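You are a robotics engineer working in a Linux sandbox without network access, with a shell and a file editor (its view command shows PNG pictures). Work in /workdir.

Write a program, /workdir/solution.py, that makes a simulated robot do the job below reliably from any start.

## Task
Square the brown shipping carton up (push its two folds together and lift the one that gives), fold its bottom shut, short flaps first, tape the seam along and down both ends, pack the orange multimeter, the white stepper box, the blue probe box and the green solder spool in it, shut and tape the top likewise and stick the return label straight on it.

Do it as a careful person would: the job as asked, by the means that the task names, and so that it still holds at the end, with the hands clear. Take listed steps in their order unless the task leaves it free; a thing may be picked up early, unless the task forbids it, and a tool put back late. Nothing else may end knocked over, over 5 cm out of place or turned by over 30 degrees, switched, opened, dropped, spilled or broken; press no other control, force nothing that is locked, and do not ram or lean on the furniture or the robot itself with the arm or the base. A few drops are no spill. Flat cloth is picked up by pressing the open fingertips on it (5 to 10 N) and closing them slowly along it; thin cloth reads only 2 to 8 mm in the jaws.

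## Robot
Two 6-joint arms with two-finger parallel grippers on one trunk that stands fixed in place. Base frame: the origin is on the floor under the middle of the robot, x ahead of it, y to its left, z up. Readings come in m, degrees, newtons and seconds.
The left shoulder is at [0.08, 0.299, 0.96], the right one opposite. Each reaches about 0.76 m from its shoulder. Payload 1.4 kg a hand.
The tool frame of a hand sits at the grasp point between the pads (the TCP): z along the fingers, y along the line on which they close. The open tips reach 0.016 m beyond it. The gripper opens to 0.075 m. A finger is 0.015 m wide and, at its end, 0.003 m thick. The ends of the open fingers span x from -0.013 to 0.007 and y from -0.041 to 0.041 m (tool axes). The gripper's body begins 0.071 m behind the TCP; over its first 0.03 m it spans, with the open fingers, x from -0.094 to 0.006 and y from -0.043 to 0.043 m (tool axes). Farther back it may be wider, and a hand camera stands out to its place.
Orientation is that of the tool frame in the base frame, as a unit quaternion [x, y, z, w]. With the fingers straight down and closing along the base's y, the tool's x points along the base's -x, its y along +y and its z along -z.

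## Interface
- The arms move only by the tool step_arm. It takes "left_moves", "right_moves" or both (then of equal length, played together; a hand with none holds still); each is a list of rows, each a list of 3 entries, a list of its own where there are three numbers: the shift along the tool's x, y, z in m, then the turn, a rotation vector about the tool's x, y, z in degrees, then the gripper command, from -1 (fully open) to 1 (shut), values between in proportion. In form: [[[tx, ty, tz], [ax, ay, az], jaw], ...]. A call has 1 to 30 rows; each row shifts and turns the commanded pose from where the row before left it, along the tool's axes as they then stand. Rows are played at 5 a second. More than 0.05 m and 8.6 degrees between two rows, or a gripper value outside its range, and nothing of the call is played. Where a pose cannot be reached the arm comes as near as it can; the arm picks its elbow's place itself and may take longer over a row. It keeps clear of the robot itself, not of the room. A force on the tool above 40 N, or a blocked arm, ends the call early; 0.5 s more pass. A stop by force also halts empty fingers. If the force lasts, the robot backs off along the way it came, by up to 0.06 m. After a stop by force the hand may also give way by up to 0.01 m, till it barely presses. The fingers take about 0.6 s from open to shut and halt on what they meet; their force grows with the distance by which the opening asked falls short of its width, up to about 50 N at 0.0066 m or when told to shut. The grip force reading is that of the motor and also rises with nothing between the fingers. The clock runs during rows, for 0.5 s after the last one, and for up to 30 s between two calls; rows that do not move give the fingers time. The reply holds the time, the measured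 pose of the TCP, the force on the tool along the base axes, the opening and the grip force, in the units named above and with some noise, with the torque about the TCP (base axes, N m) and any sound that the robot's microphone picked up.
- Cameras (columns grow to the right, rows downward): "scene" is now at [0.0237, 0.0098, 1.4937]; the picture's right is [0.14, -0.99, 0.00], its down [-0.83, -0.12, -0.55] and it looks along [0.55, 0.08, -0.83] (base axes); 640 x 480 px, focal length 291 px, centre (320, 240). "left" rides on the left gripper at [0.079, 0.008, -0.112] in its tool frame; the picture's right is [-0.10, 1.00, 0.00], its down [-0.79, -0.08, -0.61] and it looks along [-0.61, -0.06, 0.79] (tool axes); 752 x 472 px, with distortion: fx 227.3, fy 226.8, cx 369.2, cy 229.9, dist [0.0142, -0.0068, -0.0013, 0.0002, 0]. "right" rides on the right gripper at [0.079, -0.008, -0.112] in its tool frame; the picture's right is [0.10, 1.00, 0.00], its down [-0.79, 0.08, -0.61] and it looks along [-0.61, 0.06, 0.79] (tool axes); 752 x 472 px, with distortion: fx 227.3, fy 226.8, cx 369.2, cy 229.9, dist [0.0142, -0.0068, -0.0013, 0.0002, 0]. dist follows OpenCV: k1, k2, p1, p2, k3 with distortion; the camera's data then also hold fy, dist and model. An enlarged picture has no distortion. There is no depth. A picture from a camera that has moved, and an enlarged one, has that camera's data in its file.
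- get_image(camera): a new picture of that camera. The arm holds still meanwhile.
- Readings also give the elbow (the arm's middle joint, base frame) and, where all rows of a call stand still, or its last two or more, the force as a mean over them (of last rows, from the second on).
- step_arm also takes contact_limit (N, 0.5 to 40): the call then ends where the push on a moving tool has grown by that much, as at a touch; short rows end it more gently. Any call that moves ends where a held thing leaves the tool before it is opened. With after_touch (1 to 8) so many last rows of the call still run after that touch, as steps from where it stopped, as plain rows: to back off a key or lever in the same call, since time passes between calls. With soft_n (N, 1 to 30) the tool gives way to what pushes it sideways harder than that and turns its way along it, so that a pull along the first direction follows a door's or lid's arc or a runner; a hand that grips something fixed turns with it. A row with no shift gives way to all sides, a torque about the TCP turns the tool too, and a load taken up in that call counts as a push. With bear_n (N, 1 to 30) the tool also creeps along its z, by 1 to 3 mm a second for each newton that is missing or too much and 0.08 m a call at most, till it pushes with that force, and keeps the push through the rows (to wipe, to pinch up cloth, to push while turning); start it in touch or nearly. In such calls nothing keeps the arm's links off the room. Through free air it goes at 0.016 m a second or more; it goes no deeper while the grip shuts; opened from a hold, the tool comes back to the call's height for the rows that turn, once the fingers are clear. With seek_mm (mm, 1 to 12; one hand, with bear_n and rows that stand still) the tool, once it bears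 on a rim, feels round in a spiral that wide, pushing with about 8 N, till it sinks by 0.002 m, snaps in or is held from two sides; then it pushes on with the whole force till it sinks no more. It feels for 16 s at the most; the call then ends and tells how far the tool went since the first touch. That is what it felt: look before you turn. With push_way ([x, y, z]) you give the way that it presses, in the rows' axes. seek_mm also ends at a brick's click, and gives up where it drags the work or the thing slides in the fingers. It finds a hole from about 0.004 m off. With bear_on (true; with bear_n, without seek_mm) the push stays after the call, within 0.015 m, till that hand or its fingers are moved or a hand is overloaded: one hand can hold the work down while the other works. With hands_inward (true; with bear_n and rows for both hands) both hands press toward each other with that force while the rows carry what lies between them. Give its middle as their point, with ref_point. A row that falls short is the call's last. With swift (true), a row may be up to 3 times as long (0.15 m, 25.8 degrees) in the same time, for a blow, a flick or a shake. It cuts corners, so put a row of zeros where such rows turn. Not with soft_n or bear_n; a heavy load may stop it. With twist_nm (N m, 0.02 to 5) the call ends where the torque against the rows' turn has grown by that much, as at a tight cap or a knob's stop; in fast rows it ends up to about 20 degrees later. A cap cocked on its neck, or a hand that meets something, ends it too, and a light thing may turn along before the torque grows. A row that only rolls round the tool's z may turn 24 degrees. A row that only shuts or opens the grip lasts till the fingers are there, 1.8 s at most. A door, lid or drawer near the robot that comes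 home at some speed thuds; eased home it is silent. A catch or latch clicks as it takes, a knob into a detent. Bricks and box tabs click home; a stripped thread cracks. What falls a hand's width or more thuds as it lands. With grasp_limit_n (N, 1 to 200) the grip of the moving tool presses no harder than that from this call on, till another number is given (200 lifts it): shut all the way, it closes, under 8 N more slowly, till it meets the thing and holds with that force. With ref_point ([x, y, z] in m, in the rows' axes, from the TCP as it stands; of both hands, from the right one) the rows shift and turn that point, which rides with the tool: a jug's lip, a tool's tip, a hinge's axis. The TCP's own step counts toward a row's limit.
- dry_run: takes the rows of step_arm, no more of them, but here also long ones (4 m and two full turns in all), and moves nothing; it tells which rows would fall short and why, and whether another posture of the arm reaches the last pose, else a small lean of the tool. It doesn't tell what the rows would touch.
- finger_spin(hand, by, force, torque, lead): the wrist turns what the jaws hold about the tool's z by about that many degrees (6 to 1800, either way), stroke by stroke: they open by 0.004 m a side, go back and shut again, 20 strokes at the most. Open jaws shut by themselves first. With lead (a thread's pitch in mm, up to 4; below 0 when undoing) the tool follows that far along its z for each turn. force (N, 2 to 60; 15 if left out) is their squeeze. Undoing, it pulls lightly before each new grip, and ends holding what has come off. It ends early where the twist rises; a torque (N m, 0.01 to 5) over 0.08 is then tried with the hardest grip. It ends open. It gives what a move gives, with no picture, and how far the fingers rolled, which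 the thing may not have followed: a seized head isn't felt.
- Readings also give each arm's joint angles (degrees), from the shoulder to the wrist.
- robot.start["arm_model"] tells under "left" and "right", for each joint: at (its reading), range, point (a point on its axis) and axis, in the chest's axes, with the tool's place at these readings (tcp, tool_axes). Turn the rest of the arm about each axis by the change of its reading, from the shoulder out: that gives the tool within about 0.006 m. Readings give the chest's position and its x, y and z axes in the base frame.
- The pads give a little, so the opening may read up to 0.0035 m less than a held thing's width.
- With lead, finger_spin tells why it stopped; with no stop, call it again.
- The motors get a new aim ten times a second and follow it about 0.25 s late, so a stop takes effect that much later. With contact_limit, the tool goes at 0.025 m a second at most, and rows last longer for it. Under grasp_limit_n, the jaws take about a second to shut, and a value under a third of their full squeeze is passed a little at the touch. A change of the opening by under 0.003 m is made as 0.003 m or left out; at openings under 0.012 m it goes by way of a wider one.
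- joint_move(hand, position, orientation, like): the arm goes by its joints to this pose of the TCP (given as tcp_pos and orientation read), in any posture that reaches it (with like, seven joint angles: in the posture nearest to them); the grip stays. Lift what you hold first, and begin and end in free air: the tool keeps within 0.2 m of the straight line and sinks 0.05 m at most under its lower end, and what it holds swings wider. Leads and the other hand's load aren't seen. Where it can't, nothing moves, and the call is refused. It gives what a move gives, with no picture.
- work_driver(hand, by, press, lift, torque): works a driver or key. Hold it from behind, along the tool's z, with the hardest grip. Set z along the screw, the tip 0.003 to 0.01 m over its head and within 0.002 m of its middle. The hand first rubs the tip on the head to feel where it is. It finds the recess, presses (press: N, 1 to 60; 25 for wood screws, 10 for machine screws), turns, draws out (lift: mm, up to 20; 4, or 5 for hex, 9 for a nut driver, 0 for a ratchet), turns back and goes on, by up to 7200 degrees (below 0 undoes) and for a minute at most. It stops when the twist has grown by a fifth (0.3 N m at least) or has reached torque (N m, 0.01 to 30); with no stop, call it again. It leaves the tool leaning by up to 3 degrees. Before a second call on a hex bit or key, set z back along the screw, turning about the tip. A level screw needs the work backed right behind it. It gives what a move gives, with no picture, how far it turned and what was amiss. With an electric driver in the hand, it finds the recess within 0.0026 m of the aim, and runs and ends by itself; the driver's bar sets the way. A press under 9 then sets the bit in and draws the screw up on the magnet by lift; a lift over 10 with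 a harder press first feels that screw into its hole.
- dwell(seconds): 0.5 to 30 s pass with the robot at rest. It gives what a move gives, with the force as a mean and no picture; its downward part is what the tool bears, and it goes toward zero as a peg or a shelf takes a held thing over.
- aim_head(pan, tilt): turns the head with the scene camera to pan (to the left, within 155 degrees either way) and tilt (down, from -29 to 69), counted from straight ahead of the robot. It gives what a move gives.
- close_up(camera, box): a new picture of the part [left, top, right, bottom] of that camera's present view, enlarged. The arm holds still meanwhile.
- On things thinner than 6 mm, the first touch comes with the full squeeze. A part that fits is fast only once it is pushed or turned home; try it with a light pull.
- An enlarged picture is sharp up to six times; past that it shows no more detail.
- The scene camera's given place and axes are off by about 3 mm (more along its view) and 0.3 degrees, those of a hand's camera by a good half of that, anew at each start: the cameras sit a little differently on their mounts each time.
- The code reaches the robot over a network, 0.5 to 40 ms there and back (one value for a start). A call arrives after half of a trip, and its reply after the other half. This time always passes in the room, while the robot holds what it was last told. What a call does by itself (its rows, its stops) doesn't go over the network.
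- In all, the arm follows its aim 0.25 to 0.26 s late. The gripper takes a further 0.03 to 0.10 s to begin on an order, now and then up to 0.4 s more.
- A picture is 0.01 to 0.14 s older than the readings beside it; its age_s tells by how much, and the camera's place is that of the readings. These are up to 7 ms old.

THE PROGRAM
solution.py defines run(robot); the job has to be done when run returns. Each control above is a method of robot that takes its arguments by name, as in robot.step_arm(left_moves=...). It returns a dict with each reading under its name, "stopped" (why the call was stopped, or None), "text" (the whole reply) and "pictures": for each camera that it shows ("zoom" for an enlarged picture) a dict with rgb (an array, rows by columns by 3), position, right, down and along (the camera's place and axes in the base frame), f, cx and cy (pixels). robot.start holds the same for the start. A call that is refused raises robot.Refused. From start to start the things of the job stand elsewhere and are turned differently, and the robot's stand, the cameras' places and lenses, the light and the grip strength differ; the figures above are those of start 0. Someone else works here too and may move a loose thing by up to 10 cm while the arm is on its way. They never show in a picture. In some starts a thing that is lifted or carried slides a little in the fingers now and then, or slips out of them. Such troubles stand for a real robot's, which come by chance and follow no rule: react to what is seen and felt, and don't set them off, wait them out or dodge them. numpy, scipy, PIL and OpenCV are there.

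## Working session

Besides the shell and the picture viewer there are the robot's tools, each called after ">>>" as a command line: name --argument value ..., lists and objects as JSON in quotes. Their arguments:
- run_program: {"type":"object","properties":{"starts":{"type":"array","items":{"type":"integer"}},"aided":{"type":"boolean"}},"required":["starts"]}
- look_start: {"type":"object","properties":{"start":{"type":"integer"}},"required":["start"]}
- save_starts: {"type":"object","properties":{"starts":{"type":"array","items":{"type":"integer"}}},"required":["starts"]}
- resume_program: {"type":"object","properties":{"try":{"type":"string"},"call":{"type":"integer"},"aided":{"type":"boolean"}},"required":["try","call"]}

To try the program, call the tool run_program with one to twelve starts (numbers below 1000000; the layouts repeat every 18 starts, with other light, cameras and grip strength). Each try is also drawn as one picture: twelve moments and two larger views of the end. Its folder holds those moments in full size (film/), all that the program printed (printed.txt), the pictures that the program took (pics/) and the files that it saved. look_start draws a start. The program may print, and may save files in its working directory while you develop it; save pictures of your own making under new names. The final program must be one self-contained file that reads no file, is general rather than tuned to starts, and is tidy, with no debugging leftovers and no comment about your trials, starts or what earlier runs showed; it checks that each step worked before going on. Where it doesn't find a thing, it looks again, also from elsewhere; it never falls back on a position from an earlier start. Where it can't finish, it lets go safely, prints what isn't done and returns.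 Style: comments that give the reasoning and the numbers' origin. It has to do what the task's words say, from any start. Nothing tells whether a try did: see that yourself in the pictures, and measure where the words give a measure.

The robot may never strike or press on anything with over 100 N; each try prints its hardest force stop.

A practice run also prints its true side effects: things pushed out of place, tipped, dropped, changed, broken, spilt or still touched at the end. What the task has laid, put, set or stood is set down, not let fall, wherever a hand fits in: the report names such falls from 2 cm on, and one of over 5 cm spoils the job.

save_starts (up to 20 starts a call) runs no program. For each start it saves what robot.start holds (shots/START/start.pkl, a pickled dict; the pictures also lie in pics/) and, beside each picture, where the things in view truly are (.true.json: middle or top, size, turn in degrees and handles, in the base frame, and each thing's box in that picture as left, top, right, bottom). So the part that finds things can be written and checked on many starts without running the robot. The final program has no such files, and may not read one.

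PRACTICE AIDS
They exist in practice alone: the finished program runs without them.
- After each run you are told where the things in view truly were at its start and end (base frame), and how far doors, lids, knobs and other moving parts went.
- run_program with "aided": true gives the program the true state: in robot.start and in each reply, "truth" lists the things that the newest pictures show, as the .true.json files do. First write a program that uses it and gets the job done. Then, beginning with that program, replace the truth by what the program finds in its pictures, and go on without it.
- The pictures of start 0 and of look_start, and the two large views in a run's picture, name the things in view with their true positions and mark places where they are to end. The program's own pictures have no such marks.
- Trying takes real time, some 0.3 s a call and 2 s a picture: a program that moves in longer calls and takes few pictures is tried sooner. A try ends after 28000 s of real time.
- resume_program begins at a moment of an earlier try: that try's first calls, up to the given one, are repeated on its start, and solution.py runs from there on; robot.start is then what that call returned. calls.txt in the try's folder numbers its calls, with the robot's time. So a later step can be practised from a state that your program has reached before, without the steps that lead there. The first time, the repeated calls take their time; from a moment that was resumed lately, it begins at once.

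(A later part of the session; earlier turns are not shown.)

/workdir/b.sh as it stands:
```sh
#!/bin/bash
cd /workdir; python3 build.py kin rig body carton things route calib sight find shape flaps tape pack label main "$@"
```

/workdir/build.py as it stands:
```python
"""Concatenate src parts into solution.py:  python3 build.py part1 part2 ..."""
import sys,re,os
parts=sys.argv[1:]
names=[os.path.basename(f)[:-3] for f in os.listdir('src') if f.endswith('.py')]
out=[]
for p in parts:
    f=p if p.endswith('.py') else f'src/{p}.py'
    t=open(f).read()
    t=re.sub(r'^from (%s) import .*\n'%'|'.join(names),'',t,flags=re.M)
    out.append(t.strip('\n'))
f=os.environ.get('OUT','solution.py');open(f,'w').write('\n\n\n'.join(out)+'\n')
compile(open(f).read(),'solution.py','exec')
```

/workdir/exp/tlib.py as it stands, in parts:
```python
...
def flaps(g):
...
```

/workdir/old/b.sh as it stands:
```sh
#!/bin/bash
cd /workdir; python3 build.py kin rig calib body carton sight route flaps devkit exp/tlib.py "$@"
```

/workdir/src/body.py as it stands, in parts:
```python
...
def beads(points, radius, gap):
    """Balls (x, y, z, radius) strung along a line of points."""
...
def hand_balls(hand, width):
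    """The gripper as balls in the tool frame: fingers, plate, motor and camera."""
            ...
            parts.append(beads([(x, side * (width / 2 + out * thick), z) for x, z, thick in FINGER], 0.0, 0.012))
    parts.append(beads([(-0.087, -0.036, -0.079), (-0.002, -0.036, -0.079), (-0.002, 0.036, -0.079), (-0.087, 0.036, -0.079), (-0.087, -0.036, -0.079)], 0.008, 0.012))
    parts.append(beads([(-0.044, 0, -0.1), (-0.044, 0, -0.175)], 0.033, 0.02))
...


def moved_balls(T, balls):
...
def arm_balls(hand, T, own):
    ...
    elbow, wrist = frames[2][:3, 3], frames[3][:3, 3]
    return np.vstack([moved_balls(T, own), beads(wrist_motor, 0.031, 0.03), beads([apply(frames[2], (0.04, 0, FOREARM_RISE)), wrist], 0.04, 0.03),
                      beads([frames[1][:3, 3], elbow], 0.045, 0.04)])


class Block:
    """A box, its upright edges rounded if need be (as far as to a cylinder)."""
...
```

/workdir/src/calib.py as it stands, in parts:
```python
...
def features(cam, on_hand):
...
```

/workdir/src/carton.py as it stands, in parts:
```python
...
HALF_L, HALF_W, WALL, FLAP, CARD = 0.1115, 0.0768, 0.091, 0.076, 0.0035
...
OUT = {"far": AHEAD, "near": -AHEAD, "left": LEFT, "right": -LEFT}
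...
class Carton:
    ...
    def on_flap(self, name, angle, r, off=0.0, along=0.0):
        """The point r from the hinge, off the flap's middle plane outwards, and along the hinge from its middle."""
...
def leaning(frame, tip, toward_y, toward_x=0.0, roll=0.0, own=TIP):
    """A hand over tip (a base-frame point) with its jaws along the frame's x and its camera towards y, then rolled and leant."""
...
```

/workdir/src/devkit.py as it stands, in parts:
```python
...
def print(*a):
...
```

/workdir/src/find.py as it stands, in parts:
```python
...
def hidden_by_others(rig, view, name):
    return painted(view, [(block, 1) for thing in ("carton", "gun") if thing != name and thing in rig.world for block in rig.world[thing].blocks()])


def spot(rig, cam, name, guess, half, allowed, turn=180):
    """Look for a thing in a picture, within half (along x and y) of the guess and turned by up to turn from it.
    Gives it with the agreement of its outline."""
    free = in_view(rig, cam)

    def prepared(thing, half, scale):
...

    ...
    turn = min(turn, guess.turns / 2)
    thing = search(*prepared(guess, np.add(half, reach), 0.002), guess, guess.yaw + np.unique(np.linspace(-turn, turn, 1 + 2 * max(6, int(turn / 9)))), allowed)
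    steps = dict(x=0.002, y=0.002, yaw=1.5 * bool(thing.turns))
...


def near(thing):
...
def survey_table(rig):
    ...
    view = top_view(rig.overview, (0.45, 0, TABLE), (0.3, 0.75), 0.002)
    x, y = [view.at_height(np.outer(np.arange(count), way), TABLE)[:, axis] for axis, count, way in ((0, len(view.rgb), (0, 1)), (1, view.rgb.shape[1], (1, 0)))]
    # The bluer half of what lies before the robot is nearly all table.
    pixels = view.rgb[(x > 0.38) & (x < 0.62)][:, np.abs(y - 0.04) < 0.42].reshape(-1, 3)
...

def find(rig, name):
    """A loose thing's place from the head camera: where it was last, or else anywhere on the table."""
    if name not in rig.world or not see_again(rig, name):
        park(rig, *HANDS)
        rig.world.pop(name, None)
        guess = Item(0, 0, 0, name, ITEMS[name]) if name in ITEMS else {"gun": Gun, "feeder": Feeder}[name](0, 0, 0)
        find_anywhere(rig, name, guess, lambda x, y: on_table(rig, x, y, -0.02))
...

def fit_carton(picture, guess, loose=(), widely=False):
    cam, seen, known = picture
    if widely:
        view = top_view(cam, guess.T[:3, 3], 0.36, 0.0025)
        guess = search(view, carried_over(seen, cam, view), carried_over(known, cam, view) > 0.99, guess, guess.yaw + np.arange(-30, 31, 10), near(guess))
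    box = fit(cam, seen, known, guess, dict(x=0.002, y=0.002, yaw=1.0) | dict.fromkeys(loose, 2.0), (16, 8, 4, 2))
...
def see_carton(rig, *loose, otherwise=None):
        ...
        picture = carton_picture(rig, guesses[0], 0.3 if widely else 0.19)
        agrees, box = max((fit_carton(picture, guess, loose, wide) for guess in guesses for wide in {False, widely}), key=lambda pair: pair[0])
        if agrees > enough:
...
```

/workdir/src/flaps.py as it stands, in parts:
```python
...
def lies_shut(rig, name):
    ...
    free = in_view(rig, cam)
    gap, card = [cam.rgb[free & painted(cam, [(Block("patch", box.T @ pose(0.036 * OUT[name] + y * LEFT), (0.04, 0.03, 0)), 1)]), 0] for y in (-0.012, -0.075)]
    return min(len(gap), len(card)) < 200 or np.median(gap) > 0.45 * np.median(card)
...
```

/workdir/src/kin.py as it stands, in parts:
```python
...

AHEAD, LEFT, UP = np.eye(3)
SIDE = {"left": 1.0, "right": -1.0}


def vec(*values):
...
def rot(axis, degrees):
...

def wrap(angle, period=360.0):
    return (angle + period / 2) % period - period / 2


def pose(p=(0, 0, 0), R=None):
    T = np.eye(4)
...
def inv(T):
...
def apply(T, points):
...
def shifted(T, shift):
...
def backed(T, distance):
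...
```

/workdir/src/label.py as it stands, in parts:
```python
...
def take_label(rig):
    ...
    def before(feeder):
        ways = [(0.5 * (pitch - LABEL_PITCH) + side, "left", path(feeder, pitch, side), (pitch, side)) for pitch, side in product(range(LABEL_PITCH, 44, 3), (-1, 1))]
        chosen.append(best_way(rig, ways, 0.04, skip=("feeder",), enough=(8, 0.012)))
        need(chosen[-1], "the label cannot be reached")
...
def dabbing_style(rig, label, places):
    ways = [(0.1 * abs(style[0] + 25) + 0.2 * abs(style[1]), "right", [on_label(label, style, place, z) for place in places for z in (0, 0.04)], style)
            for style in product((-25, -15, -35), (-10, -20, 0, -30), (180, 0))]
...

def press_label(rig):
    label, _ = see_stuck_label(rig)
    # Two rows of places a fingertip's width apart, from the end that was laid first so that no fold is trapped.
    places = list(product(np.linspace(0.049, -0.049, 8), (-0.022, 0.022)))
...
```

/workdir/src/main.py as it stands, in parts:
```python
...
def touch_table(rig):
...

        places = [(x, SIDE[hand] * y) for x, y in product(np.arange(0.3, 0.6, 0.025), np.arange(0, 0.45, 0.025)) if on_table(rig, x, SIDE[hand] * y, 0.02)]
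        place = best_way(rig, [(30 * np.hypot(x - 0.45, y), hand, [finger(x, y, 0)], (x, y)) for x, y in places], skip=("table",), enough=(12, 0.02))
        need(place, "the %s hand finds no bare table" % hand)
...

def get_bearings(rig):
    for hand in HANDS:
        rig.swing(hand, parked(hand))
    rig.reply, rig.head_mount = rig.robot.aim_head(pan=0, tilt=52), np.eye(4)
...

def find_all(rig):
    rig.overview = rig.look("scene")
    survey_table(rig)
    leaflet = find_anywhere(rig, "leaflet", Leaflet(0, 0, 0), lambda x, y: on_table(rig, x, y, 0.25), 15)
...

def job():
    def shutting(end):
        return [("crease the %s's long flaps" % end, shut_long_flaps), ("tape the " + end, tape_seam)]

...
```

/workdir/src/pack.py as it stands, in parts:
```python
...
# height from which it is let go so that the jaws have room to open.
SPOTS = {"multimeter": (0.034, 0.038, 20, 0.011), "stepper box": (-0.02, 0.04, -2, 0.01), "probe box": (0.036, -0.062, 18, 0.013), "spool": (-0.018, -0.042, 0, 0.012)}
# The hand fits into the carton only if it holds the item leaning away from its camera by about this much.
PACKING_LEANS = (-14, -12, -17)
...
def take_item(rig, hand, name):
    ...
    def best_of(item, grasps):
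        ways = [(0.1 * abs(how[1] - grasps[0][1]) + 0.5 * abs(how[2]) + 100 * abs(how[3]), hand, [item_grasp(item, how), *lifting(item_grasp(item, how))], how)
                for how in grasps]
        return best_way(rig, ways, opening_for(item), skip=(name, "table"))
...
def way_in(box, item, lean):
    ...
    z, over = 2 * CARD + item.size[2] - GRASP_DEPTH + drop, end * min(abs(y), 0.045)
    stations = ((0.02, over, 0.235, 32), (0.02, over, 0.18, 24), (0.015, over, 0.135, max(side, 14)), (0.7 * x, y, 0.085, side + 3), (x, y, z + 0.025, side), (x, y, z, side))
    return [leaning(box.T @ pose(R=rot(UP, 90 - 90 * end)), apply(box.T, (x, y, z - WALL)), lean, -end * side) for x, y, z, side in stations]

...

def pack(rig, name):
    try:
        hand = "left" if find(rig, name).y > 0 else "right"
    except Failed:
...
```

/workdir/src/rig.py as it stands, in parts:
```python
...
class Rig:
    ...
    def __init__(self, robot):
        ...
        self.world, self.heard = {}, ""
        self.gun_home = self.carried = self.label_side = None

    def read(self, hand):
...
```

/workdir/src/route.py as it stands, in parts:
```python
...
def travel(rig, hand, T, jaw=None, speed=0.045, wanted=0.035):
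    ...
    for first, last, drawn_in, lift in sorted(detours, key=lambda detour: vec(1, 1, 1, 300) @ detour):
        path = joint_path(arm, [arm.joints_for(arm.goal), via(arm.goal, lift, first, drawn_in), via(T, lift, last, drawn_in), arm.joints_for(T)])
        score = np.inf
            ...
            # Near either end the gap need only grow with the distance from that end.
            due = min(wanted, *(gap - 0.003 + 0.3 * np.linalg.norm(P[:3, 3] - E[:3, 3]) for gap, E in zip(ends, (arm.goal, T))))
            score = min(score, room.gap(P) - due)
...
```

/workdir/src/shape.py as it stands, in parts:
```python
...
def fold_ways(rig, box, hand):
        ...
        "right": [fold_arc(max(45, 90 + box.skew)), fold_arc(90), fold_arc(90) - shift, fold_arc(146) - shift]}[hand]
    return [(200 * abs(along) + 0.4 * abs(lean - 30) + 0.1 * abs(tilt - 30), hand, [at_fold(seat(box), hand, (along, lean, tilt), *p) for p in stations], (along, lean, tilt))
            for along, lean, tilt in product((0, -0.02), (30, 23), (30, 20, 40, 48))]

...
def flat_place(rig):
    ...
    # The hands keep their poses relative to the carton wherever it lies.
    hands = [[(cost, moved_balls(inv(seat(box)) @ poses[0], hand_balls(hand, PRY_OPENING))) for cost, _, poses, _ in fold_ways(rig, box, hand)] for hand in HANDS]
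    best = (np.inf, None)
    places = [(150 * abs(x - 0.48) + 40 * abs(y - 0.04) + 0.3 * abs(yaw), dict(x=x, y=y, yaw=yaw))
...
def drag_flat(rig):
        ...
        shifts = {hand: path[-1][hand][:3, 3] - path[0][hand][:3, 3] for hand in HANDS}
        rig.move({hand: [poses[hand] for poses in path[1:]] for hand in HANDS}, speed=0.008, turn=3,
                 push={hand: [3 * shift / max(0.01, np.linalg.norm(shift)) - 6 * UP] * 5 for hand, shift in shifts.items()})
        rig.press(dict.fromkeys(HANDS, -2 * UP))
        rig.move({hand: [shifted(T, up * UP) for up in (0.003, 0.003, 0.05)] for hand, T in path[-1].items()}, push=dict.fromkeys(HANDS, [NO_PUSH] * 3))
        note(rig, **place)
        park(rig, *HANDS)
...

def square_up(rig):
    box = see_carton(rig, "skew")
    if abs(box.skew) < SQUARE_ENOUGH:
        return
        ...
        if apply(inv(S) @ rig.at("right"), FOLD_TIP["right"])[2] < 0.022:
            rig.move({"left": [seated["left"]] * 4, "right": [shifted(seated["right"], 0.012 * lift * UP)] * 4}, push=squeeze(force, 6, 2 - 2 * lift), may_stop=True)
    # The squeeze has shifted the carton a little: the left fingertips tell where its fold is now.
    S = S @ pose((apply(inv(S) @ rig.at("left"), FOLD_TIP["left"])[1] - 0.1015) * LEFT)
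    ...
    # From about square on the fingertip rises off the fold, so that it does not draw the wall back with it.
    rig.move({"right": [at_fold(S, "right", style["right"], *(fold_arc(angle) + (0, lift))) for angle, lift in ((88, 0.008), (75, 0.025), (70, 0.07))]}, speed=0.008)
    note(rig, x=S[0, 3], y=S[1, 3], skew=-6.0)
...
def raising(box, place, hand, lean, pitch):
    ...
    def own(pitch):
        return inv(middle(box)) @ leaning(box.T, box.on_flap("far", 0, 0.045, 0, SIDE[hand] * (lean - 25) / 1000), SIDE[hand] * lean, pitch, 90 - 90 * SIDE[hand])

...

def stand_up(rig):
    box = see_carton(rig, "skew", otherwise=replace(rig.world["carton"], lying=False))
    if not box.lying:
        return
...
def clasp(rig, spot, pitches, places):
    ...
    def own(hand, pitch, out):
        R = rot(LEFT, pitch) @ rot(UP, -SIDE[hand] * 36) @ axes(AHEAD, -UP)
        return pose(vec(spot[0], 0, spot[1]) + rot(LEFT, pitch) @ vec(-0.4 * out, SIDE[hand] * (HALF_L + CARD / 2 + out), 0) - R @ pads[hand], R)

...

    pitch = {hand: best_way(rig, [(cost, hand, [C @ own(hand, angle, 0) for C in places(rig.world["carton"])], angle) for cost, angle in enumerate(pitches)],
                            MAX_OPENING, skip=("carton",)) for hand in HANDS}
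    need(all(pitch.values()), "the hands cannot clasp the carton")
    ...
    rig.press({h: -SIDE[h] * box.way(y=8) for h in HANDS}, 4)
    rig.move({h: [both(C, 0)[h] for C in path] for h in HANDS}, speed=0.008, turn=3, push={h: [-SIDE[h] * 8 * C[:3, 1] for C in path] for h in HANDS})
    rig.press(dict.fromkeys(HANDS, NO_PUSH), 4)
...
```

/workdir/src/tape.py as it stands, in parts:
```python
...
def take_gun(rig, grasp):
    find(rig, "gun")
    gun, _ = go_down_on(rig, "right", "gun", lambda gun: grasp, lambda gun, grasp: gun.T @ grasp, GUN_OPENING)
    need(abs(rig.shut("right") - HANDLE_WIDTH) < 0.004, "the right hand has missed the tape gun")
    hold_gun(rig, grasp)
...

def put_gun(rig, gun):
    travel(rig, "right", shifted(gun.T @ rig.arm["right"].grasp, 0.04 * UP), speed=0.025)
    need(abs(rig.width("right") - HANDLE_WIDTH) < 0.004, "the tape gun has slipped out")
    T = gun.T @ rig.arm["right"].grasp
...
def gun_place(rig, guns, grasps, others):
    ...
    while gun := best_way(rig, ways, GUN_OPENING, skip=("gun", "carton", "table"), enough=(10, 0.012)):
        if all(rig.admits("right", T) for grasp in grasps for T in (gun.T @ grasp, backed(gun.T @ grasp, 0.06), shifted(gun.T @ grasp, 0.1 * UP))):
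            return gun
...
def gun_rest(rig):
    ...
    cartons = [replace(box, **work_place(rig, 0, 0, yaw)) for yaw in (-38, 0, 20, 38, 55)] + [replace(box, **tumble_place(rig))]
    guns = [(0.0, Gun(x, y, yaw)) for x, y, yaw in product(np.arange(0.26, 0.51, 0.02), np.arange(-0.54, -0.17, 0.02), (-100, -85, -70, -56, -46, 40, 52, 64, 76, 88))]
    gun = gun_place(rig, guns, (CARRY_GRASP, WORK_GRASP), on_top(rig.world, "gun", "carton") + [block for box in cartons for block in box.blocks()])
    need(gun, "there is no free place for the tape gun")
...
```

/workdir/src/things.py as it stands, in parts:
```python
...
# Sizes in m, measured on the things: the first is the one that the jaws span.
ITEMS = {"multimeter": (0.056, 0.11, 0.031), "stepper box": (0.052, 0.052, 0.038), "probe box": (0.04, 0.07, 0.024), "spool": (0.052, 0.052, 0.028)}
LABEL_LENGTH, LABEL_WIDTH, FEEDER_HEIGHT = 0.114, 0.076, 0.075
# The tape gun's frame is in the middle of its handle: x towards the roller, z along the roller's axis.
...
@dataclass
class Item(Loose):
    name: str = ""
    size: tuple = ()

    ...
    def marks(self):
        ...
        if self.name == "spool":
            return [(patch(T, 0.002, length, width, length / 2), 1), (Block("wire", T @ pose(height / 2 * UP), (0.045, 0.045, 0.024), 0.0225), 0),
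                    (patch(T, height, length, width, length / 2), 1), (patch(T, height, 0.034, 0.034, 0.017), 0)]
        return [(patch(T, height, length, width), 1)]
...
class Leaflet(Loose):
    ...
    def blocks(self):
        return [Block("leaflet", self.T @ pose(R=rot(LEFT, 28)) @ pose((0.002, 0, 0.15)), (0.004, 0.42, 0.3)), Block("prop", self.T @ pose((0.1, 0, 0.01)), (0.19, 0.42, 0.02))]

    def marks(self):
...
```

```bash
cd /workdir && cat src/calib.py src/sight.py; python3 -m pyflakes solution.py 2>&1 | head -5; awk '{ if (length($0)>140) n++ } END {print n, "lines over 140"}' src/{kin,rig,body,carton,things,route,calib,sight,find,shape,flaps,tape,pack,label,main}.py
```

```text
from route import *

# Left-hand poses (mirrored for the right) for the self-calibration: place of the TCP, point it aims at, roll.
# They spread each joint over the range that the job uses, and stay over 0.15 m above the table.
SURVEY = [((0.36, 0.38, 0.98), (0.55, 0.15, 0.74), -30), ((0.42, 0.28, 0.91), (0.48, 0.20, 0.74), 20),
          ((0.46, 0.22, 0.93), (0.50, -0.15, 0.80), -70), ((0.30, 0.22, 0.92), (0.62, 0.10, 0.76), 0),
          ((0.44, 0.08, 0.90), (0.48, 0.05, 0.74), -15), ((0.36, 0.05, 1.03), (0.60, 0.15, 0.76), 60),
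          ((0.36, -0.06, 0.93), (0.52, -0.12, 0.74), 10), ((0.45, 0.0, 0.98), (0.62, -0.20, 0.80), -60),
          ((0.28, 0.12, 0.92), (0.48, 0.0, 0.74), 85), ((0.44, 0.16, 1.04), (0.72, 0.05, 0.88), 15)]
# The gripper's own outline in its camera's picture.
OWN_GRIPPER = np.array([[150, 472], [160, 290], [275, 170], [335, 170], [335, 300], [405, 300], [405, 170], [465, 170], [585, 290], [595, 472]])


def features(cam, on_hand):
    grey = cv2.cvtColor(cam.rgb, cv2.COLOR_RGB2GRAY)
    mask = np.ones(grey.shape, np.uint8)
    if on_hand:
        cv2.fillPoly(mask, [OWN_GRIPPER], 0)
    else:
        grey = cv2.GaussianBlur(grey, (0, 0), 0.8)
    keys, descriptors = cv2.SIFT_create(1500, 3, 0.015, 10, 1.6, True).detectAndCompute(grey, mask)
    if len(keys) < 20:
        return None
    return cam.own_rays([k.pt for k in keys]), np.sqrt(descriptors / descriptors.sum(1, keepdims=True))


def match_features(found, first_hand):
    """Pairs of rays (picture, picture, ray, ray) that show the same point."""
    pairs = []
    for j in range(first_hand, len(found)):
        for i in range(j):
            if found[i] is None or found[j] is None:
                continue
            (rays_i, looks_i), (rays_j, looks_j) = found[i], found[j]
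            distance = 2 - 2 * looks_i @ looks_j.T
            two = np.partition(distance, 1, axis=1)
            clear = np.flatnonzero(two[:, 0] < 0.6 * two[:, 1])
            if len(clear) < 12:
                continue
            a, b = rays_i[clear], rays_j[distance[clear].argmin(1)]
            good = cv2.findEssentialMat(a[:, :2] / a[:, 2:], b[:, :2] / b[:, 2:], np.eye(3), cv2.RANSAC, 0.999, 0.004)[1]
            if good is not None and good.sum() >= 12:
                good = good[:, 0] > 0
                pairs.append((np.full(good.sum(), i), np.full(good.sum(), j), a[good], b[good]))
    if not pairs:
        raise Failed("the cameras show too little to calibrate the arms")
    return [np.concatenate(column) for column in zip(*pairs)]


def survey(rig):
    """Hand-camera pictures from many postures, each with its joint readings."""
    shots = []
    for hand in HANDS:
        mirror = vec(1, SIDE[hand], 1)
        for place, target, roll in SURVEY:
            place, target = mirror * place, mirror * target
            rig.swing(hand, pose(place, axes(target - place, (-1, 0, -1)) @ rot(UP, roll * SIDE[hand])))
            rig.reply = rig.robot.dwell(seconds=0.5)
            cam = Camera(rig.robot.get_image(camera=hand)["pictures"][hand])
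            q = (rig.joints(hand) + solve_joints(hand, rig.read(hand))[0]) / 2
            shots.append(dict(hand=hand, cam=cam, q=q, heading=np.tanh(2 * rig.lag(hand) / DEAD_BAND), seat=inv(rig.read(hand)) @ cam.T))
        rig.swing(hand, parked(hand))
    return shots


def calibrate(rig, tiles, shots):
    """Fit each arm's joint zeros, base shift and camera mount so that matched rays of all cameras meet. Gives
    the pixels by which they still miss each other."""
    i, j, a, b = match_features([features(c, False) for c in tiles] + [features(s["cam"], True) for s in shots], len(tiles))
    # Spread of each unknown: the wrist joints err by degrees, the mounts as the robot's description says.
    one_arm = [1, 1, 1, 3, 3, 3] + [0.015] * 3 + [0.0017] * 3 + [0.18] * 3
    spread = np.array(one_arm * 2 + [0.003] * 3 + [0.3] * 3)
    head_poses = [c.T for c in tiles]

    def cameras(x):
        x = x * spread
        for k, hand in enumerate(HANDS):
            arm, own = rig.arm[hand], x[15 * k:15 * k + 15]
            arm.zero, arm.base, arm.mount = own[:6], own[6:9], small_pose(own[9:])
        rig.head_mount = small_pose(x[30:])
        return np.array([T @ rig.head_mount for T in head_poses]
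                        + [rig.arm[s["hand"]].true_pose(s["q"], s["heading"]) @ s["seat"] @ rig.arm[s["hand"]].mount for s in shots])

    def misses(x):
        T = cameras(x)
        ray_a, ray_b = np.einsum("nij,nj->ni", T[i, :3, :3], a), np.einsum("nij,nj->ni", T[j, :3, :3], b)
        between = T[j, :3, 3] - T[i, :3, 3]
        plane_a, plane_b = np.cross(between, ray_a), np.cross(between, ray_b)
        return 227 * (plane_a * ray_b).sum(1) / np.sqrt((plane_a ** 2).sum(1) + (plane_b ** 2).sum(1))

    x = np.zeros(len(spread))
    for reach in (20, 8, 3, 1.5, 1, 0.7, 0.7):
        miss = misses(x)
        slope = np.array([(misses(x + 1e-3 * e) - miss) / 1e-3 for e in np.eye(len(x))]).T
        step = np.zeros(len(x))
        for _ in range(5):
            weight = 1 / (1 + ((miss + slope @ step) / reach) ** 2)
            step = -np.linalg.solve((slope.T * weight) @ slope + np.eye(len(x)), slope.T @ (weight * miss) + x)
        x += step
    error = np.median(np.abs(misses(x)))
    for hand in HANDS:
        rig.arm[hand].goal = rig.at(hand)
    return error
from calib import *


def grown(mask, pixels):
    return cv2.dilate(mask.astype(np.uint8), cv2.getStructuringElement(cv2.MORPH_ELLIPSE, (2 * pixels + 1,) * 2)) > 0


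def closed(image, pixels):
    return cv2.morphologyEx(image.astype(np.float32), cv2.MORPH_CLOSE, np.ones((2 * pixels + 1,) * 2, np.uint8))


def outline(cam, points):
    return cv2.convexHull(np.round(16 * np.clip(cam.project(points), -5000, 5000)).astype(np.int32))


def painted(cam, marks):
    mask = np.zeros(cam.rgb.shape[:2], np.uint8)
    for block, value in marks:
        cv2.fillConvexPoly(mask, outline(cam, block.corners), value, cv2.LINE_8, 4)
    return mask > 0


def drawn(cam, thing):
    """Where the thing shows its colour; the slots between the carton's flaps are filled in."""
    mask = painted(cam, thing.marks())
    return closed(mask, 7) > 0 if thing.colour == "card" else mask


def in_view(rig, cam, loads=True):
    """The pixels that no arm, and nothing in a hand, hides."""
    mask = np.ones(cam.rgb.shape[:2], np.uint8)
    for hand in HANDS:
        T, width, load = rig.at(hand), rig.width(hand), rig.arm[hand].load
        balls = arm_balls(hand, T, hand_balls(hand, width))
        depth = apply(inv(cam.T), balls[:, :3])[:, 2]
        shown = (depth > 0.1) & (np.linalg.norm(cam.T[:3, 3] - T[:3, 3]) > 0.15)
        for centre, radius in zip(cam.project(balls[shown, :3]), (cam.K[0, 0] * (balls[:, 3] + 0.012) / depth)[shown]):
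            cv2.circle(mask, tuple(np.round(centre).astype(int).tolist()), int(radius), 0, -1)
        fingers = [[(x + grow, side * (width / 2 + out), z + abs(grow)) for x, z, thick in FINGER for out in (-0.002, thick + 0.003) for grow in (-0.002, 0.002)] for side in (1, -1)]
        plate = list(product((-0.096, 0.008), (-0.046, 0.046), (-0.066, -0.09)))
        for part in fingers + [plate] + [load[:, :3]] * bool(loads and len(load)):
            if apply(inv(cam.T) @ T, part)[:, 2].min() > 0.01:
                cv2.fillConvexPoly(mask, outline(cam, apply(T, part)), 0, cv2.LINE_8, 4)
    return mask > 0


def look_at(rig, point, half):
    """An enlarged head-camera picture that reaches about half metres above and below the point."""
    cam = rig.overview
    height, width = cam.rgb.shape[:2]
    reach = min(height / 2, cam.K[0, 0] * half / apply(inv(cam.T), point)[2]) * vec(width / height, 1)
    centre = np.clip(cam.project(point), reach, vec(width, height) - reach)
    return rig.look("scene", np.r_[centre - reach, centre + reach])


def carried_over(image, source, cam):
    """An image of one camera as another one in the same place sees it."""
    H = cam.K @ cam.T[:3, :3].T @ source.T[:3, :3] @ np.linalg.inv(source.K)
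    return cv2.warpPerspective(image.astype(np.float32), H, cam.rgb.shape[1::-1])


def top_view(cam, centre, half, scale):
    """The picture as if the camera looked straight down, scale metres to a pixel at centre: a thing then keeps its
    size and shape wherever it lies. half is the reach along x and y."""
    view = copy(cam)
    view.level = centre[2]
    view.T = pose(cam.T[:3, 3], np.column_stack([-LEFT, -AHEAD, -UP]))
    view.K = np.diag([(cam.T[2, 3] - centre[2]) / scale] * 2 + [1.0])
    size = np.round(2 * np.broadcast_to(half, 2)[::-1] / scale).astype(int)
    view.K[:2, 2] = size / 2 - view.project(centre)
    view.rgb = np.empty((size[1], size[0], 3))
    view.rgb = carried_over(cam.rgb, cam, view)
    return view


def tint(rig, cam, colour, scale):
    """How much of the colour each pixel has: about 0 for the bare table and 1 for a thing of that colour."""
    def light(values):
        # The cameras squeeze their highlights, which pales the colours of things that lie in bright light.
        return values if colour in ("card", "foot") else -np.log(1 - values / 262)

    red, green, blue = np.moveaxis(light(cv2.GaussianBlur(cam.rgb.astype(np.float32), (0, 0), 1.0)) / light(rig.grey.astype(np.float32)), -1, 0)
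    total = red + green + blue + 0.15
    if colour == "white":
        return np.log2(np.maximum(0.5, closed(np.minimum(np.minimum(red, green), blue), max(2, round(0.003 / scale)))))
    if colour == "foot":
        # The leaflet may stand in shade, but it always is about half again as light as the table just before it.
        rows = round(0.006 / scale)
        return np.clip(2.5 * np.log(np.roll(blue + 0.05, rows, 0) / np.roll(blue + 0.05, -rows, 0)), 0, 1)
    if colour == "card":
        # The card's dark cut edges have no colour of their own.
        card = red - blue > 0.125 * total
        return closed(card | (grown(card, 10) & (total < 0.72 * closed(total, 5))), 7)
    # Capped so that a thing's lit top counts little more than its shaded sides.
    return np.clip({"orange": (red - blue) / 0.38, "blue": (blue - red) / 0.18, "green": (green - np.maximum(red, blue)) / 0.15}[colour] / total, 0, 1)


def search(view, tinted, known, guess, yaws, allowed):
    """The place and turn at which the thing's picture correlates best with the known pixels of a top view.
    allowed(x, y) tells where its frame may be."""
    anchor = np.round(view.project((guess.x, guess.y, view.level))).astype(int)
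    pixels = np.dstack(np.meshgrid(*map(np.arange, tinted.shape[::-1])))
    shifts = view.at_height(pixels, view.level) - view.at_height(anchor, view.level)
    possible = allowed(guess.x + shifts[..., 0], guess.y + shifts[..., 1])
    weight = known.astype(np.float32)
    best = (-np.inf, guess)
    for yaw in yaws:
        shape = drawn(view, replace(guess, yaw=yaw))
        # The thing itself and a rim round it, a fifth as wide as it is.
        around = grown(closed(shape, 25) > 0, int(np.clip(0.2 * np.sqrt(shape.sum()), 5, 12)))
        around[anchor[1], anchor[0]] = True
        left, top, width, height = cv2.boundingRect(around.astype(np.uint8))

        def summed(image, kernel):
            kernel = kernel[top:top + height, left:left + width].astype(np.float32)
            return cv2.filter2D(image, -1, kernel, anchor=(int(anchor[0] - left), int(anchor[1] - top)), borderType=cv2.BORDER_CONSTANT)

        count = summed(weight, around) + 1
        share, mean = summed(weight, shape) / count, summed(weight * tinted, around) / count
        # The small constants keep a faint pattern, or a few pixels of one, from scoring well.
        spread = np.maximum(summed(weight * tinted ** 2, around) / count - mean ** 2, 0) + 0.02
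        score = (summed(weight * tinted, shape) / count - share * mean) / np.sqrt(spread * (np.abs(share * (1 - share)) + 0.01))
        score = np.where(possible, score * np.abs(count / around.sum()) ** 0.3, -1)
        at = np.unravel_index(score.argmax(), score.shape)
        if score[at] > best[0]:
            best = (score[at], replace(guess, x=guess.x + shifts[at][0], y=guess.y + shifts[at][1], yaw=float(yaw)))
    return best[1]


def fit(cam, seen, known, guess, steps, blurs):
    """Change the guess's fields (by about their steps at a time) until its picture covers the seen pixels."""
    size = (seen.shape[1] // 2, seen.shape[0] // 2)

    def soft(mask, blur):
        return cv2.GaussianBlur(cv2.resize((mask * known).astype(np.float32), size, interpolation=cv2.INTER_AREA), (0, 0), blur / 2).ravel()

    def model(x):
        return replace(guess, **{name: getattr(guess, name) + step * value for (name, step), value in zip(steps.items(), x)})

    x = np.zeros(len(steps))
    for blur in blurs:
        target = soft(seen, blur)
        for _ in range(6):
            present = soft(drawn(cam, model(x)), blur)
            slope = np.array([soft(drawn(cam, model(x + e)), blur) - present for e in np.eye(len(x))])
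            normal = slope @ slope.T
            change = np.linalg.solve(normal + (0.002 * normal.max() + 1e-6) * np.eye(len(x)), slope @ (target - present))
            x += np.clip(change, -blur, blur)
            if np.abs(change).max() < 0.03 * blur:
                break
    return model(x)


def rims(shape, band):
    """The pixels about band inside an outline, and those as far outside."""
    depth = cv2.distanceTransform(np.uint8(shape), cv2.DIST_L2, 3) - cv2.distanceTransform(np.uint8(~shape), cv2.DIST_L2, 3)
    return [np.abs(depth - side * band) < band / 2 for side in (1, -1)]


def agreement(shape, seen, known, band):
    """The share of the inner rim that is seen, less that of the outer rim; 0 if most of the outline is hidden."""
    inside, outside = rims(shape, band)
    if min((inside & known).sum() / (inside.sum() + 1), (outside & known).sum() / (outside.sum() + 1)) < 0.25:
        return 0.0
    return float(seen[inside & known].mean() - seen[outside & known].mean())


def refine(cam, tinted, known, guess, steps, reach, band=3):
    """Fit a thing that lies within reach pixels of the guess. Gives it with the agreement of its outline."""
    shape = drawn(cam, guess)
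    known = known & grown(shape, reach)
    inside, outside = [tinted[part & known] for part in (shape, ~shape)]
    if min(len(inside), len(outside)) < 100 or np.median(inside) - np.median(outside) < 0.2:
        return guess, 0.0
    fits = []
    # Sides in deep shade may show only a third of the colour.
    for share in (0.5, 0.3):
        seen = tinted > share * np.median(inside) + (1 - share) * np.median(outside)
        thing = fit(cam, seen, known, guess, steps, (0.6 * reach, 0.3 * reach, 2))
        fits.append((thing, agreement(drawn(cam, thing), seen, known, band)))
        if fits[-1][1] > 0.8:
            break
    return max(fits, key=lambda pair: pair[1])
python3.13: No module named pyflakes
36 lines over 140
```

```bash
cd /workdir && awk 'length($0)>140 {print FILENAME":"FNR": "length($0)}' src/{kin,rig,body,carton,things,route,calib,sight,find,shape,flaps,tape,pack,label,main}.py | tr '\n' ' '; python3 - <<'EOF'
import ast,re,subprocess,os
subprocess.run('OUT=/tmp/plain.py ./b.sh',shell=True)
s=open('/tmp/plain.py').read(); t=ast.parse(s)
names=[]
for n in ast.walk(t):
    if isinstance(n,(ast.FunctionDef,ast.ClassDef)): names.append(n.name)
    elif isinstance(n,ast.Name) and isinstance(n.ctx,ast.Store): names.append(n.id)
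    elif isinstance(n,ast.Attribute) and isinstance(n.ctx,ast.Store): names.append(n.attr)
    elif isinstance(n,ast.alias): names.append(n.asname or n.name)
print([n for n in set(names) if len(re.findall(r'\b'+n+r'\b',s))<2])
# unused args / locals
for f in ast.walk(t):
    if isinstance(f,ast.FunctionDef):
        loads={n.id for n in ast.walk(f) if isinstance(n,ast.Name) and isinstance(n.ctx,ast.Load)}
        st={n.id for n in ast.walk(f) if isinstance(n,ast.Name) and isinstance(n.ctx,ast.Store)}|{a.arg for a in f.args.args}
        u=st-loads-{'_','self'}
        if u: print(f.name,u)
print([f.name for f in t.body if isinstance(f,(ast.FunctionDef,ast.ClassDef)) and not ast.get_docstring(f) and f.end_lineno-f.lineno>7])
EOF
```

```text
src/body.py:22: 167 src/body.py:39: 146 src/things.py:4: 148 src/things.py:60: 146 src/things.py:104: 176 src/route.py:49: 145 src/calib.py:11: 144 src/sight.py:39: 182 src/sight.py:82: 144 src/sight.py:95: 151 src/find.py:10: 148 src/find.py:26: 160 src/find.py:46: 161 src/find.py:172: 154 src/find.py:186: 143 src/shape.py:125: 174 src/shape.py:140: 162 src/shape.py:176: 152 src/shape.py:208: 165 src/shape.py:236: 165 src/shape.py:246: 162 src/shape.py:283: 145 src/shape.py:288: 157 src/shape.py:298: 150 src/flaps.py:105: 159 src/tape.py:90: 147 src/tape.py:99: 167 src/tape.py:100: 148 src/pack.py:5: 167 src/pack.py:35: 159 src/pack.py:86: 174 src/pack.py:87: 141 src/label.py:58: 166 src/label.py:95: 151 src/main.py:11: 155 src/main.py:12: 149 ['wrap']
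['Item', 'features', 'find_anywhere', 'fit_carton', 'square_up', 'stand_up', 'put_gun', 'pack', 'press_label', 'find_all', 'job', 'run']
```

```bash
cd /workdir && cp -r src src_old2 && python3 - <<'EOF'
from sub import *
import re
def head(f, text):
    s=open(f).read()
    first,rest=s.split('\n',1)
    open(f,'w').write(first+'\n\n# ---- '+text+' '+'-'*(112-len(text))+'\n\n'+('\n' if rest.lstrip('\n').startswith(('def ','class ','@')) else '')+rest.lstrip('\n'))
s=open('src/kin.py').read()
open('src/kin.py','w').write('''"""Squares a flat carton, shuts and tapes its bottom, packs four things, shuts and tapes its top, and labels it.

The arms' readings are degrees off and their joints are soft. So the program first calibrates both arms from camera
pictures. From then on it moves in true poses, and leads each joint by what friction and the wanted force take from it.
Things are found by fitting their outlines to their colours. Every step starts from what it sees and checks its result;
after a mishap the hands are cleared and the step is begun again. Lengths are in m, angles in degrees, forces in N.
"""
'''+s)
sub('src/kin.py','''AHEAD, LEFT, UP = np.eye(3)''','# ---- Poses and the arms\' joints '+'-'*(112-26)+'''

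AHEAD, LEFT, UP = np.eye(3)''')
sub('src/kin.py','''def wrap(angle, period=360.0):
    return (angle + period / 2) % period - period / 2


''','')
for f,t in dict(rig="The robot in true poses",body="Shapes to keep apart",carton="The carton's model",things="The other things' models",route="Ways through free air",
                calib="Self-calibration",sight="Fitting outlines to pictures",find="Finding things",shape="Squaring, raising and turning the carton",flaps="Folding the flaps",
                tape="Taping",pack="Packing",label="Labelling",main="The job").items():
    head(f'src/{f}.py',t)
sub('src/rig.py','''        self.gun_home = self.carried = self.label_side = None
''','''        # What the survey finds: the head camera's whole view, the table's colour and edges, the leaflet's drawings.
        self.overview = self.grey = self.table_edge = self.table_sides = self.drawings = None
        # What is chosen on the way: the carton's working place, the gun's first place, and how things are held.
        self.place = self.gun_home = self.carried = self.label_side = None
''')
sub('src/flaps.py','''[(Block("patch", box.T @ pose(0.036 * OUT[name] + y * LEFT), (0.04, 0.03, 0)), 1)]), 0] for y in (-0.012, -0.075)]''','''[(patch(box.T @ pose(0.036 * OUT[name] + y * LEFT), 0, 0.04, 0.03), 1)]), 0]
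                 for y in (-0.012, -0.075)]''')
sub('src/main.py','''        find(rig, name)
    choose_place(rig)


def choose_place(rig):
''','''        find(rig, name)
''')
sub('src/main.py','''def find_all(rig):
''','''def find_all(rig):
    """The table, the leaflet behind it (to keep clear of), and the things of the job."""
''')
sub('src/main.py','''def get_bearings(rig):
''','''def get_bearings(rig):
    """Aim the head so that it sees the whole table, and calibrate the arms against it."""
''')
sub('src/main.py','''def job():
''','''def job():
    """The steps in the task's order. The bottom is worked on while it is uppermost."""
''')
sub('src/things.py','''class Item(Loose):
''','''class Item(Loose):
    """One of the four things to be packed."""
''')
sub('src/calib.py','''def features(cam, on_hand):
''','''def features(cam, on_hand):
    """The rays to a picture's SIFT points, and their descriptors."""
''')
sub('src/find.py','''allowed, turn=180):
    best = (GOOD''','''allowed, turn=180):
    """The best match in the head camera's three views; the hands' cameras are tried only if there is none."""
    best = (GOOD''')
sub('src/find.py','''loose=(), widely=False):
''','''loose=(), widely=False):
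    """The agreement and the carton that fits the picture best; widely, it is first searched for round the guess."""
''')
sub('src/shape.py','''def square_up(rig):
''','''def square_up(rig):
    """Push the folds together, lift the right one, and bend the creases past square so that they spring back to it."""
''')
sub('src/shape.py','''def stand_up(rig):
''','''def stand_up(rig):
    """Raise the lying carton by a flap, so that the end that faces the robot comes on top."""
''')
sub('src/tape.py','''def put_gun(rig, gun):
''','''def put_gun(rig, gun):
    """Lay the held gun down as given; the table takes over its weight before the jaws open."""
''')
sub('src/pack.py','''def pack(rig, name):
''','''def pack(rig, name):
    """Take the item with the hand on its side, and set it down in its place in the carton."""
''')
sub('src/label.py','''def press_label(rig):
''','''def press_label(rig):
    """Dab the label down all over, and measure how straight it has come to lie."""
''')
# long lines
sub('src/body.py','''    parts.append(beads([(-0.087, -0.036, -0.079), (-0.002, -0.036, -0.079), (-0.002, 0.036, -0.079), (-0.087, 0.036, -0.079), (-0.087, -0.036, -0.079)], 0.008, 0.012))''',
'''    plate = (-0.087, -0.036), (-0.002, -0.036), (-0.002, 0.036), (-0.087, 0.036), (-0.087, -0.036)
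    parts.append(beads([(x, y, -0.079) for x, y in plate], 0.008, 0.012))''')
sub('src/body.py','''    return np.vstack([moved_balls(T, own), beads(wrist_motor, 0.031, 0.03), beads([apply(frames[2], (0.04, 0, FOREARM_RISE)), wrist], 0.04, 0.03),
                      beads([frames[1][:3, 3], elbow], 0.045, 0.04)])''','''    forearm, upper_arm = [apply(frames[2], (0.04, 0, FOREARM_RISE)), wrist], [frames[1][:3, 3], elbow]
    return np.vstack([moved_balls(T, own), beads(wrist_motor, 0.031, 0.03), beads(forearm, 0.04, 0.03), beads(upper_arm, 0.045, 0.04)])''')
sub('src/things.py','''(0.052, 0.052, 0.038), "probe box"''','''(0.052, 0.052, 0.038),
         "probe box"''')
sub('src/things.py','''            return [(patch(T, 0.002, length, width, length / 2), 1), (Block("wire"''','''            return [(patch(T, 0.002, length, width, length / 2), 1),
                    (Block("wire"''')
sub('src/things.py','''(0.004, 0.42, 0.3)), Block("prop"''','''(0.004, 0.42, 0.3)),
                Block("prop"''')
sub('src/route.py','''            due = min(wanted, *(gap - 0.003 + 0.3 * np.linalg.norm(P[:3, 3] - E[:3, 3]) for gap, E in zip(ends, (arm.goal, T))))''','''            due = min(wanted, *(gap - 0.003 + 0.3 * np.linalg.norm(P[:3, 3] - E[:3, 3]) for gap, E in zip(ends, (arm.goal, T))))''')
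sub('src/route.py','''        path = joint_path(arm, [arm.joints_for(arm.goal), via(arm.goal, lift, first, drawn_in), via(T, lift, last, drawn_in), arm.joints_for(T)])''',
'''        vias = via(arm.goal, lift, first, drawn_in), via(T, lift, last, drawn_in)
        path = joint_path(arm, [arm.joints_for(arm.goal), *vias, arm.joints_for(T)])''')
sub('src/calib.py','''[335, 300], [405, 300]''','''[335, 300],
                        [405, 300]''')
sub('src/sight.py','''z + abs(grow)) for x, z, thick in FINGER for out in (-0.002, thick + 0.003) for grow in (-0.002, 0.002)] for side in (1, -1)]''','''z + abs(grow))
                    for x, z, thick in FINGER for out in (-0.002, thick + 0.003) for grow in (-0.002, 0.002)] for side in (1, -1)]''')
sub('src/sight.py','''    red, green, blue = np.moveaxis(light(cv2.GaussianBlur(cam.rgb.astype(np.float32), (0, 0), 1.0)) / light(rig.grey.astype(np.float32)), -1, 0)''',
'''    smooth = cv2.GaussianBlur(cam.rgb.astype(np.float32), (0, 0), 1.0)
    red, green, blue = np.moveaxis(light(smooth) / light(rig.grey.astype(np.float32)), -1, 0)''')
sub('src/sight.py','''    return np.clip({"orange": (red - blue) / 0.38, "blue": (blue - red) / 0.18, "green": (green - np.maximum(red, blue)) / 0.15}[colour] / total, 0, 1)''',
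'''    excess = {"orange": (red - blue) / 0.38, "blue": (blue - red) / 0.18, "green": (green - np.maximum(red, blue)) / 0.15}
    return np.clip(excess[colour] / total, 0, 1)''')
sub('src/find.py','''    return painted(view, [(block, 1) for thing in ("carton", "gun") if thing != name and thing in rig.world for block in rig.world[thing].blocks()])''',
'''    large = [rig.world[thing] for thing in ("carton", "gun") if thing != name and thing in rig.world]
    return painted(view, [(block, 1) for thing in large for block in thing.blocks()])''')
sub('src/find.py','''    thing = search(*prepared(guess, np.add(half, reach), 0.002), guess, guess.yaw + np.unique(np.linspace(-turn, turn, 1 + 2 * max(6, int(turn / 9)))), allowed)''',
'''    yaws = guess.yaw + np.unique(np.linspace(-turn, turn, 1 + 2 * max(6, int(turn / 9))))
    thing = search(*prepared(guess, np.add(half, reach), 0.002), guess, yaws, allowed)''')
sub('src/find.py','''TABLE)[:, axis] for axis''','''TABLE)[:, axis]
            for axis''')
sub('src/find.py','''        guess = search(view, carried_over(seen, cam, view), carried_over(known, cam, view) > 0.99, guess, guess.yaw + np.arange(-30, 31, 10), near(guess))''',
'''        yaws = guess.yaw + np.arange(-30, 31, 10)
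        guess = search(view, carried_over(seen, cam, view), carried_over(known, cam, view) > 0.99, guess, yaws, near(guess))''')
sub('src/find.py','''        agrees, box = max((fit_carton(picture, guess, loose, wide) for guess in guesses for wide in {False, widely}), key=lambda pair: pair[0])''',
'''        fits = [fit_carton(picture, guess, loose, wide) for guess in guesses for wide in {False, widely}]
        agrees, box = max(fits, key=lambda pair: pair[0])''')
sub('src/shape.py','''0.1 * abs(tilt - 30), hand, [at_fold''','''0.1 * abs(tilt - 30), hand,
             [at_fold''')
sub('src/shape.py','''hand_balls(hand, PRY_OPENING))) for cost, _, poses, _''','''hand_balls(hand, PRY_OPENING)))
              for cost, _, poses, _''')
sub('src/shape.py','''path[-1].items()}, push=dict''','''path[-1].items()},
                 push=dict''')
sub('src/shape.py','''0.012 * lift * UP)] * 4}, push=''','''0.012 * lift * UP)] * 4},
                     push=''')
sub('src/shape.py','''    rig.move({"right": [at_fold(S, "right", style["right"], *(fold_arc(angle) + (0, lift))) for angle, lift in ((88, 0.008), (75, 0.025), (70, 0.07))]}, speed=0.008)''',
'''    away = [fold_arc(angle) + (0, lift) for angle, lift in ((88, 0.008), (75, 0.025), (70, 0.07))]
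    rig.move({"right": [at_fold(S, "right", style["right"], *p) for p in away]}, speed=0.008)''')
sub('src/shape.py','''        return inv(middle(box)) @ leaning(box.T, box.on_flap("far", 0, 0.045, 0, SIDE[hand] * (lean - 25) / 1000), SIDE[hand] * lean, pitch, 90 - 90 * SIDE[hand])''',
'''        tip = box.on_flap("far", 0, 0.045, 0, SIDE[hand] * (lean - 25) / 1000)
        return inv(middle(box)) @ leaning(box.T, tip, SIDE[hand] * lean, pitch, 90 - 90 * SIDE[hand])''')
sub('src/shape.py','''        return pose(vec(spot[0], 0, spot[1]) + rot(LEFT, pitch) @ vec(-0.4 * out, SIDE[hand] * (HALF_L + CARD / 2 + out), 0) - R @ pads[hand], R)''',
'''        pad = vec(spot[0], 0, spot[1]) + rot(LEFT, pitch) @ vec(-0.4 * out, SIDE[hand] * (HALF_L + CARD / 2 + out), 0)
        return pose(pad - R @ pads[hand], R)''')
sub('src/shape.py','''angle) for cost, angle in enumerate(pitches)],
                            MAX_OPENING''','''angle)
                                  for cost, angle in enumerate(pitches)], MAX_OPENING''')
sub('src/shape.py','''speed=0.008, turn=3, push={h: [-SIDE[h] * 8''','''speed=0.008, turn=3,
             push={h: [-SIDE[h] * 8''')
sub('src/tape.py','''        if all(rig.admits("right", T) for grasp in grasps for T in (gun.T @ grasp, backed(gun.T @ grasp, 0.06), shifted(gun.T @ grasp, 0.1 * UP))):''',
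'''        if all(rig.admits("right", P) for T in gun.T @ np.array(grasps) for P in (T, backed(T, 0.06), shifted(T, 0.1 * UP))):''')
sub('src/tape.py','''    guns = [(0.0, Gun(x, y, yaw)) for x, y, yaw in product(np.arange(0.26, 0.51, 0.02), np.arange(-0.54, -0.17, 0.02), (-100, -85, -70, -56, -46, 40, 52, 64, 76, 88))]
    gun = gun_place(rig, guns, (CARRY_GRASP, WORK_GRASP), on_top(rig.world, "gun", "carton") + [block for box in cartons for block in box.blocks()])''',
'''    yaws = -100, -85, -70, -56, -46, 40, 52, 64, 76, 88
    guns = [(0.0, Gun(*place)) for place in product(np.arange(0.26, 0.51, 0.02), np.arange(-0.54, -0.17, 0.02), yaws)]
    others = on_top(rig.world, "gun", "carton") + [block for box in cartons for block in box.blocks()]
    gun = gun_place(rig, guns, (CARRY_GRASP, WORK_GRASP), others)''')
sub('src/pack.py','''(-0.02, 0.04, -2, 0.01), "probe box"''','''(-0.02, 0.04, -2, 0.01),
         "probe box"''')
sub('src/pack.py''','''100 * abs(how[3]), hand, [item_grasp(item, how), *lifting(item_grasp(item, how))], how)
                for how in grasps]''','''100 * abs(how[3]), hand,
                 [item_grasp(item, how), *lifting(item_grasp(item, how))], how) for how in grasps]''')
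sub('src/pack.py','''max(side, 14)), (0.7''','''max(side, 14)),
                (0.7''')
sub('src/pack.py','''    return [leaning(box.T @ pose(R=rot(UP, 90 - 90 * end)), apply(box.T, (x, y, z - WALL)), lean, -end * side) for x, y, z, side in stations]''',
'''    frame = box.T @ pose(R=rot(UP, 90 - 90 * end))
    return [leaning(frame, apply(box.T, (x, y, z - WALL)), lean, -end * side) for x, y, z, side in stations]''')
sub('src/label.py','''(pitch, side)) for pitch, side in product''','''(pitch, side))
                for pitch, side in product''')
sub('src/label.py','''"right", [on_label(label, style, place, z) for place in places for z in (0, 0.04)], style)''','''"right",
             [on_label(label, style, place, z) for place in places for z in (0, 0.04)], style)''')
sub('src/main.py','''np.arange(0, 0.45, 0.025)) if on_table''','''np.arange(0, 0.45, 0.025))
                  if on_table''')
sub('src/main.py','''        place = best_way(rig, [(30 * np.hypot(x - 0.45, y), hand, [finger(x, y, 0)], (x, y)) for x, y in places], skip=("table",), enough=(12, 0.02))''',
'''        ways = [(30 * np.hypot(x - 0.45, y), hand, [finger(x, y, 0)], (x, y)) for x, y in places]
        place = best_way(rig, ways, skip=("table",), enough=(12, 0.02))''')
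EOF
grep -n "wrap(" src/*.py t*.py | head; OUT=/tmp/plain.py ./b.sh; awk 'length($0)>140' /tmp/plain.py | wc -l; sed -n 1,30p /tmp/plain.py; grep -n -B3 -A3 "^# ---- Squar" /tmp/plain.py;  grep -n -B3 -A3 "^# ---- Taping" /tmp/plain.py
```

```text
tf1.py:27:        o+=f'| {name[:2]} {a:.2f} '+(f'{1000*(th.x-t.x):.0f},{1000*(th.y-t.y):.0f},{wrap(th.yaw-t.yaw,th.turns or 1):.0f}' if t else '-')
ts8.py:21:                res[run[5:],j,name]=(a,np.hypot(t.x-g.x,t.y-g.y),wrap(t.yaw-g.yaw,g.turns or 1e-9))
0
"""Squares a flat carton, shuts and tapes its bottom, packs four things, shuts and tapes its top, and labels it.

The arms' readings are degrees off and their joints are soft. So the program first calibrates both arms from camera
pictures. From then on it moves in true poses, and leads each joint by what friction and the wanted force take from it.
Things are found by fitting their outlines to their colours. Every step starts from what it sees and checks its result;
after a mishap the hands are cleared and the step is begun again. Lengths are in m, angles in degrees, forces in N.
"""
from contextlib import suppress
from copy import copy
from dataclasses import dataclass, replace
from functools import cache, cached_property, partial
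from itertools import product

import cv2
import numpy as np
from scipy.spatial.distance import cdist
from scipy.spatial.transform import Rotation

# ---- Poses and the arms' joints --------------------------------------------------------------------------------------

AHEAD, LEFT, UP = np.eye(3)
SIDE = {"left": 1.0, "right": -1.0}


def vec(*values):
    return np.array(values, float)


def unit(v):
    return np.asarray(v, float) / np.linalg.norm(v)
1343-    return True
1344-
1345-
1346:# ---- Squaring, raising and turning the carton ------------------------------------------------------------------------
1347-
1348-
1349-def note(rig, **changes):
1852-    need(see_carton(rig, "far", "near").near > 30, "the near flap has not stayed bent")
1853-
1854-
1855:# ---- Taping ----------------------------------------------------------------------------------------------------------
1856-
1857-# The gun's weight in N (from the arm's sag under it) and the point where it acts.
1858-GUN_WEIGHT, GUN_BALANCE = 4.0, vec(0.11, 0.01, 0)
```

```bash
cd /workdir && ./b.sh && cp solution.py old/plain_a.py
```

```text
(no output)
```

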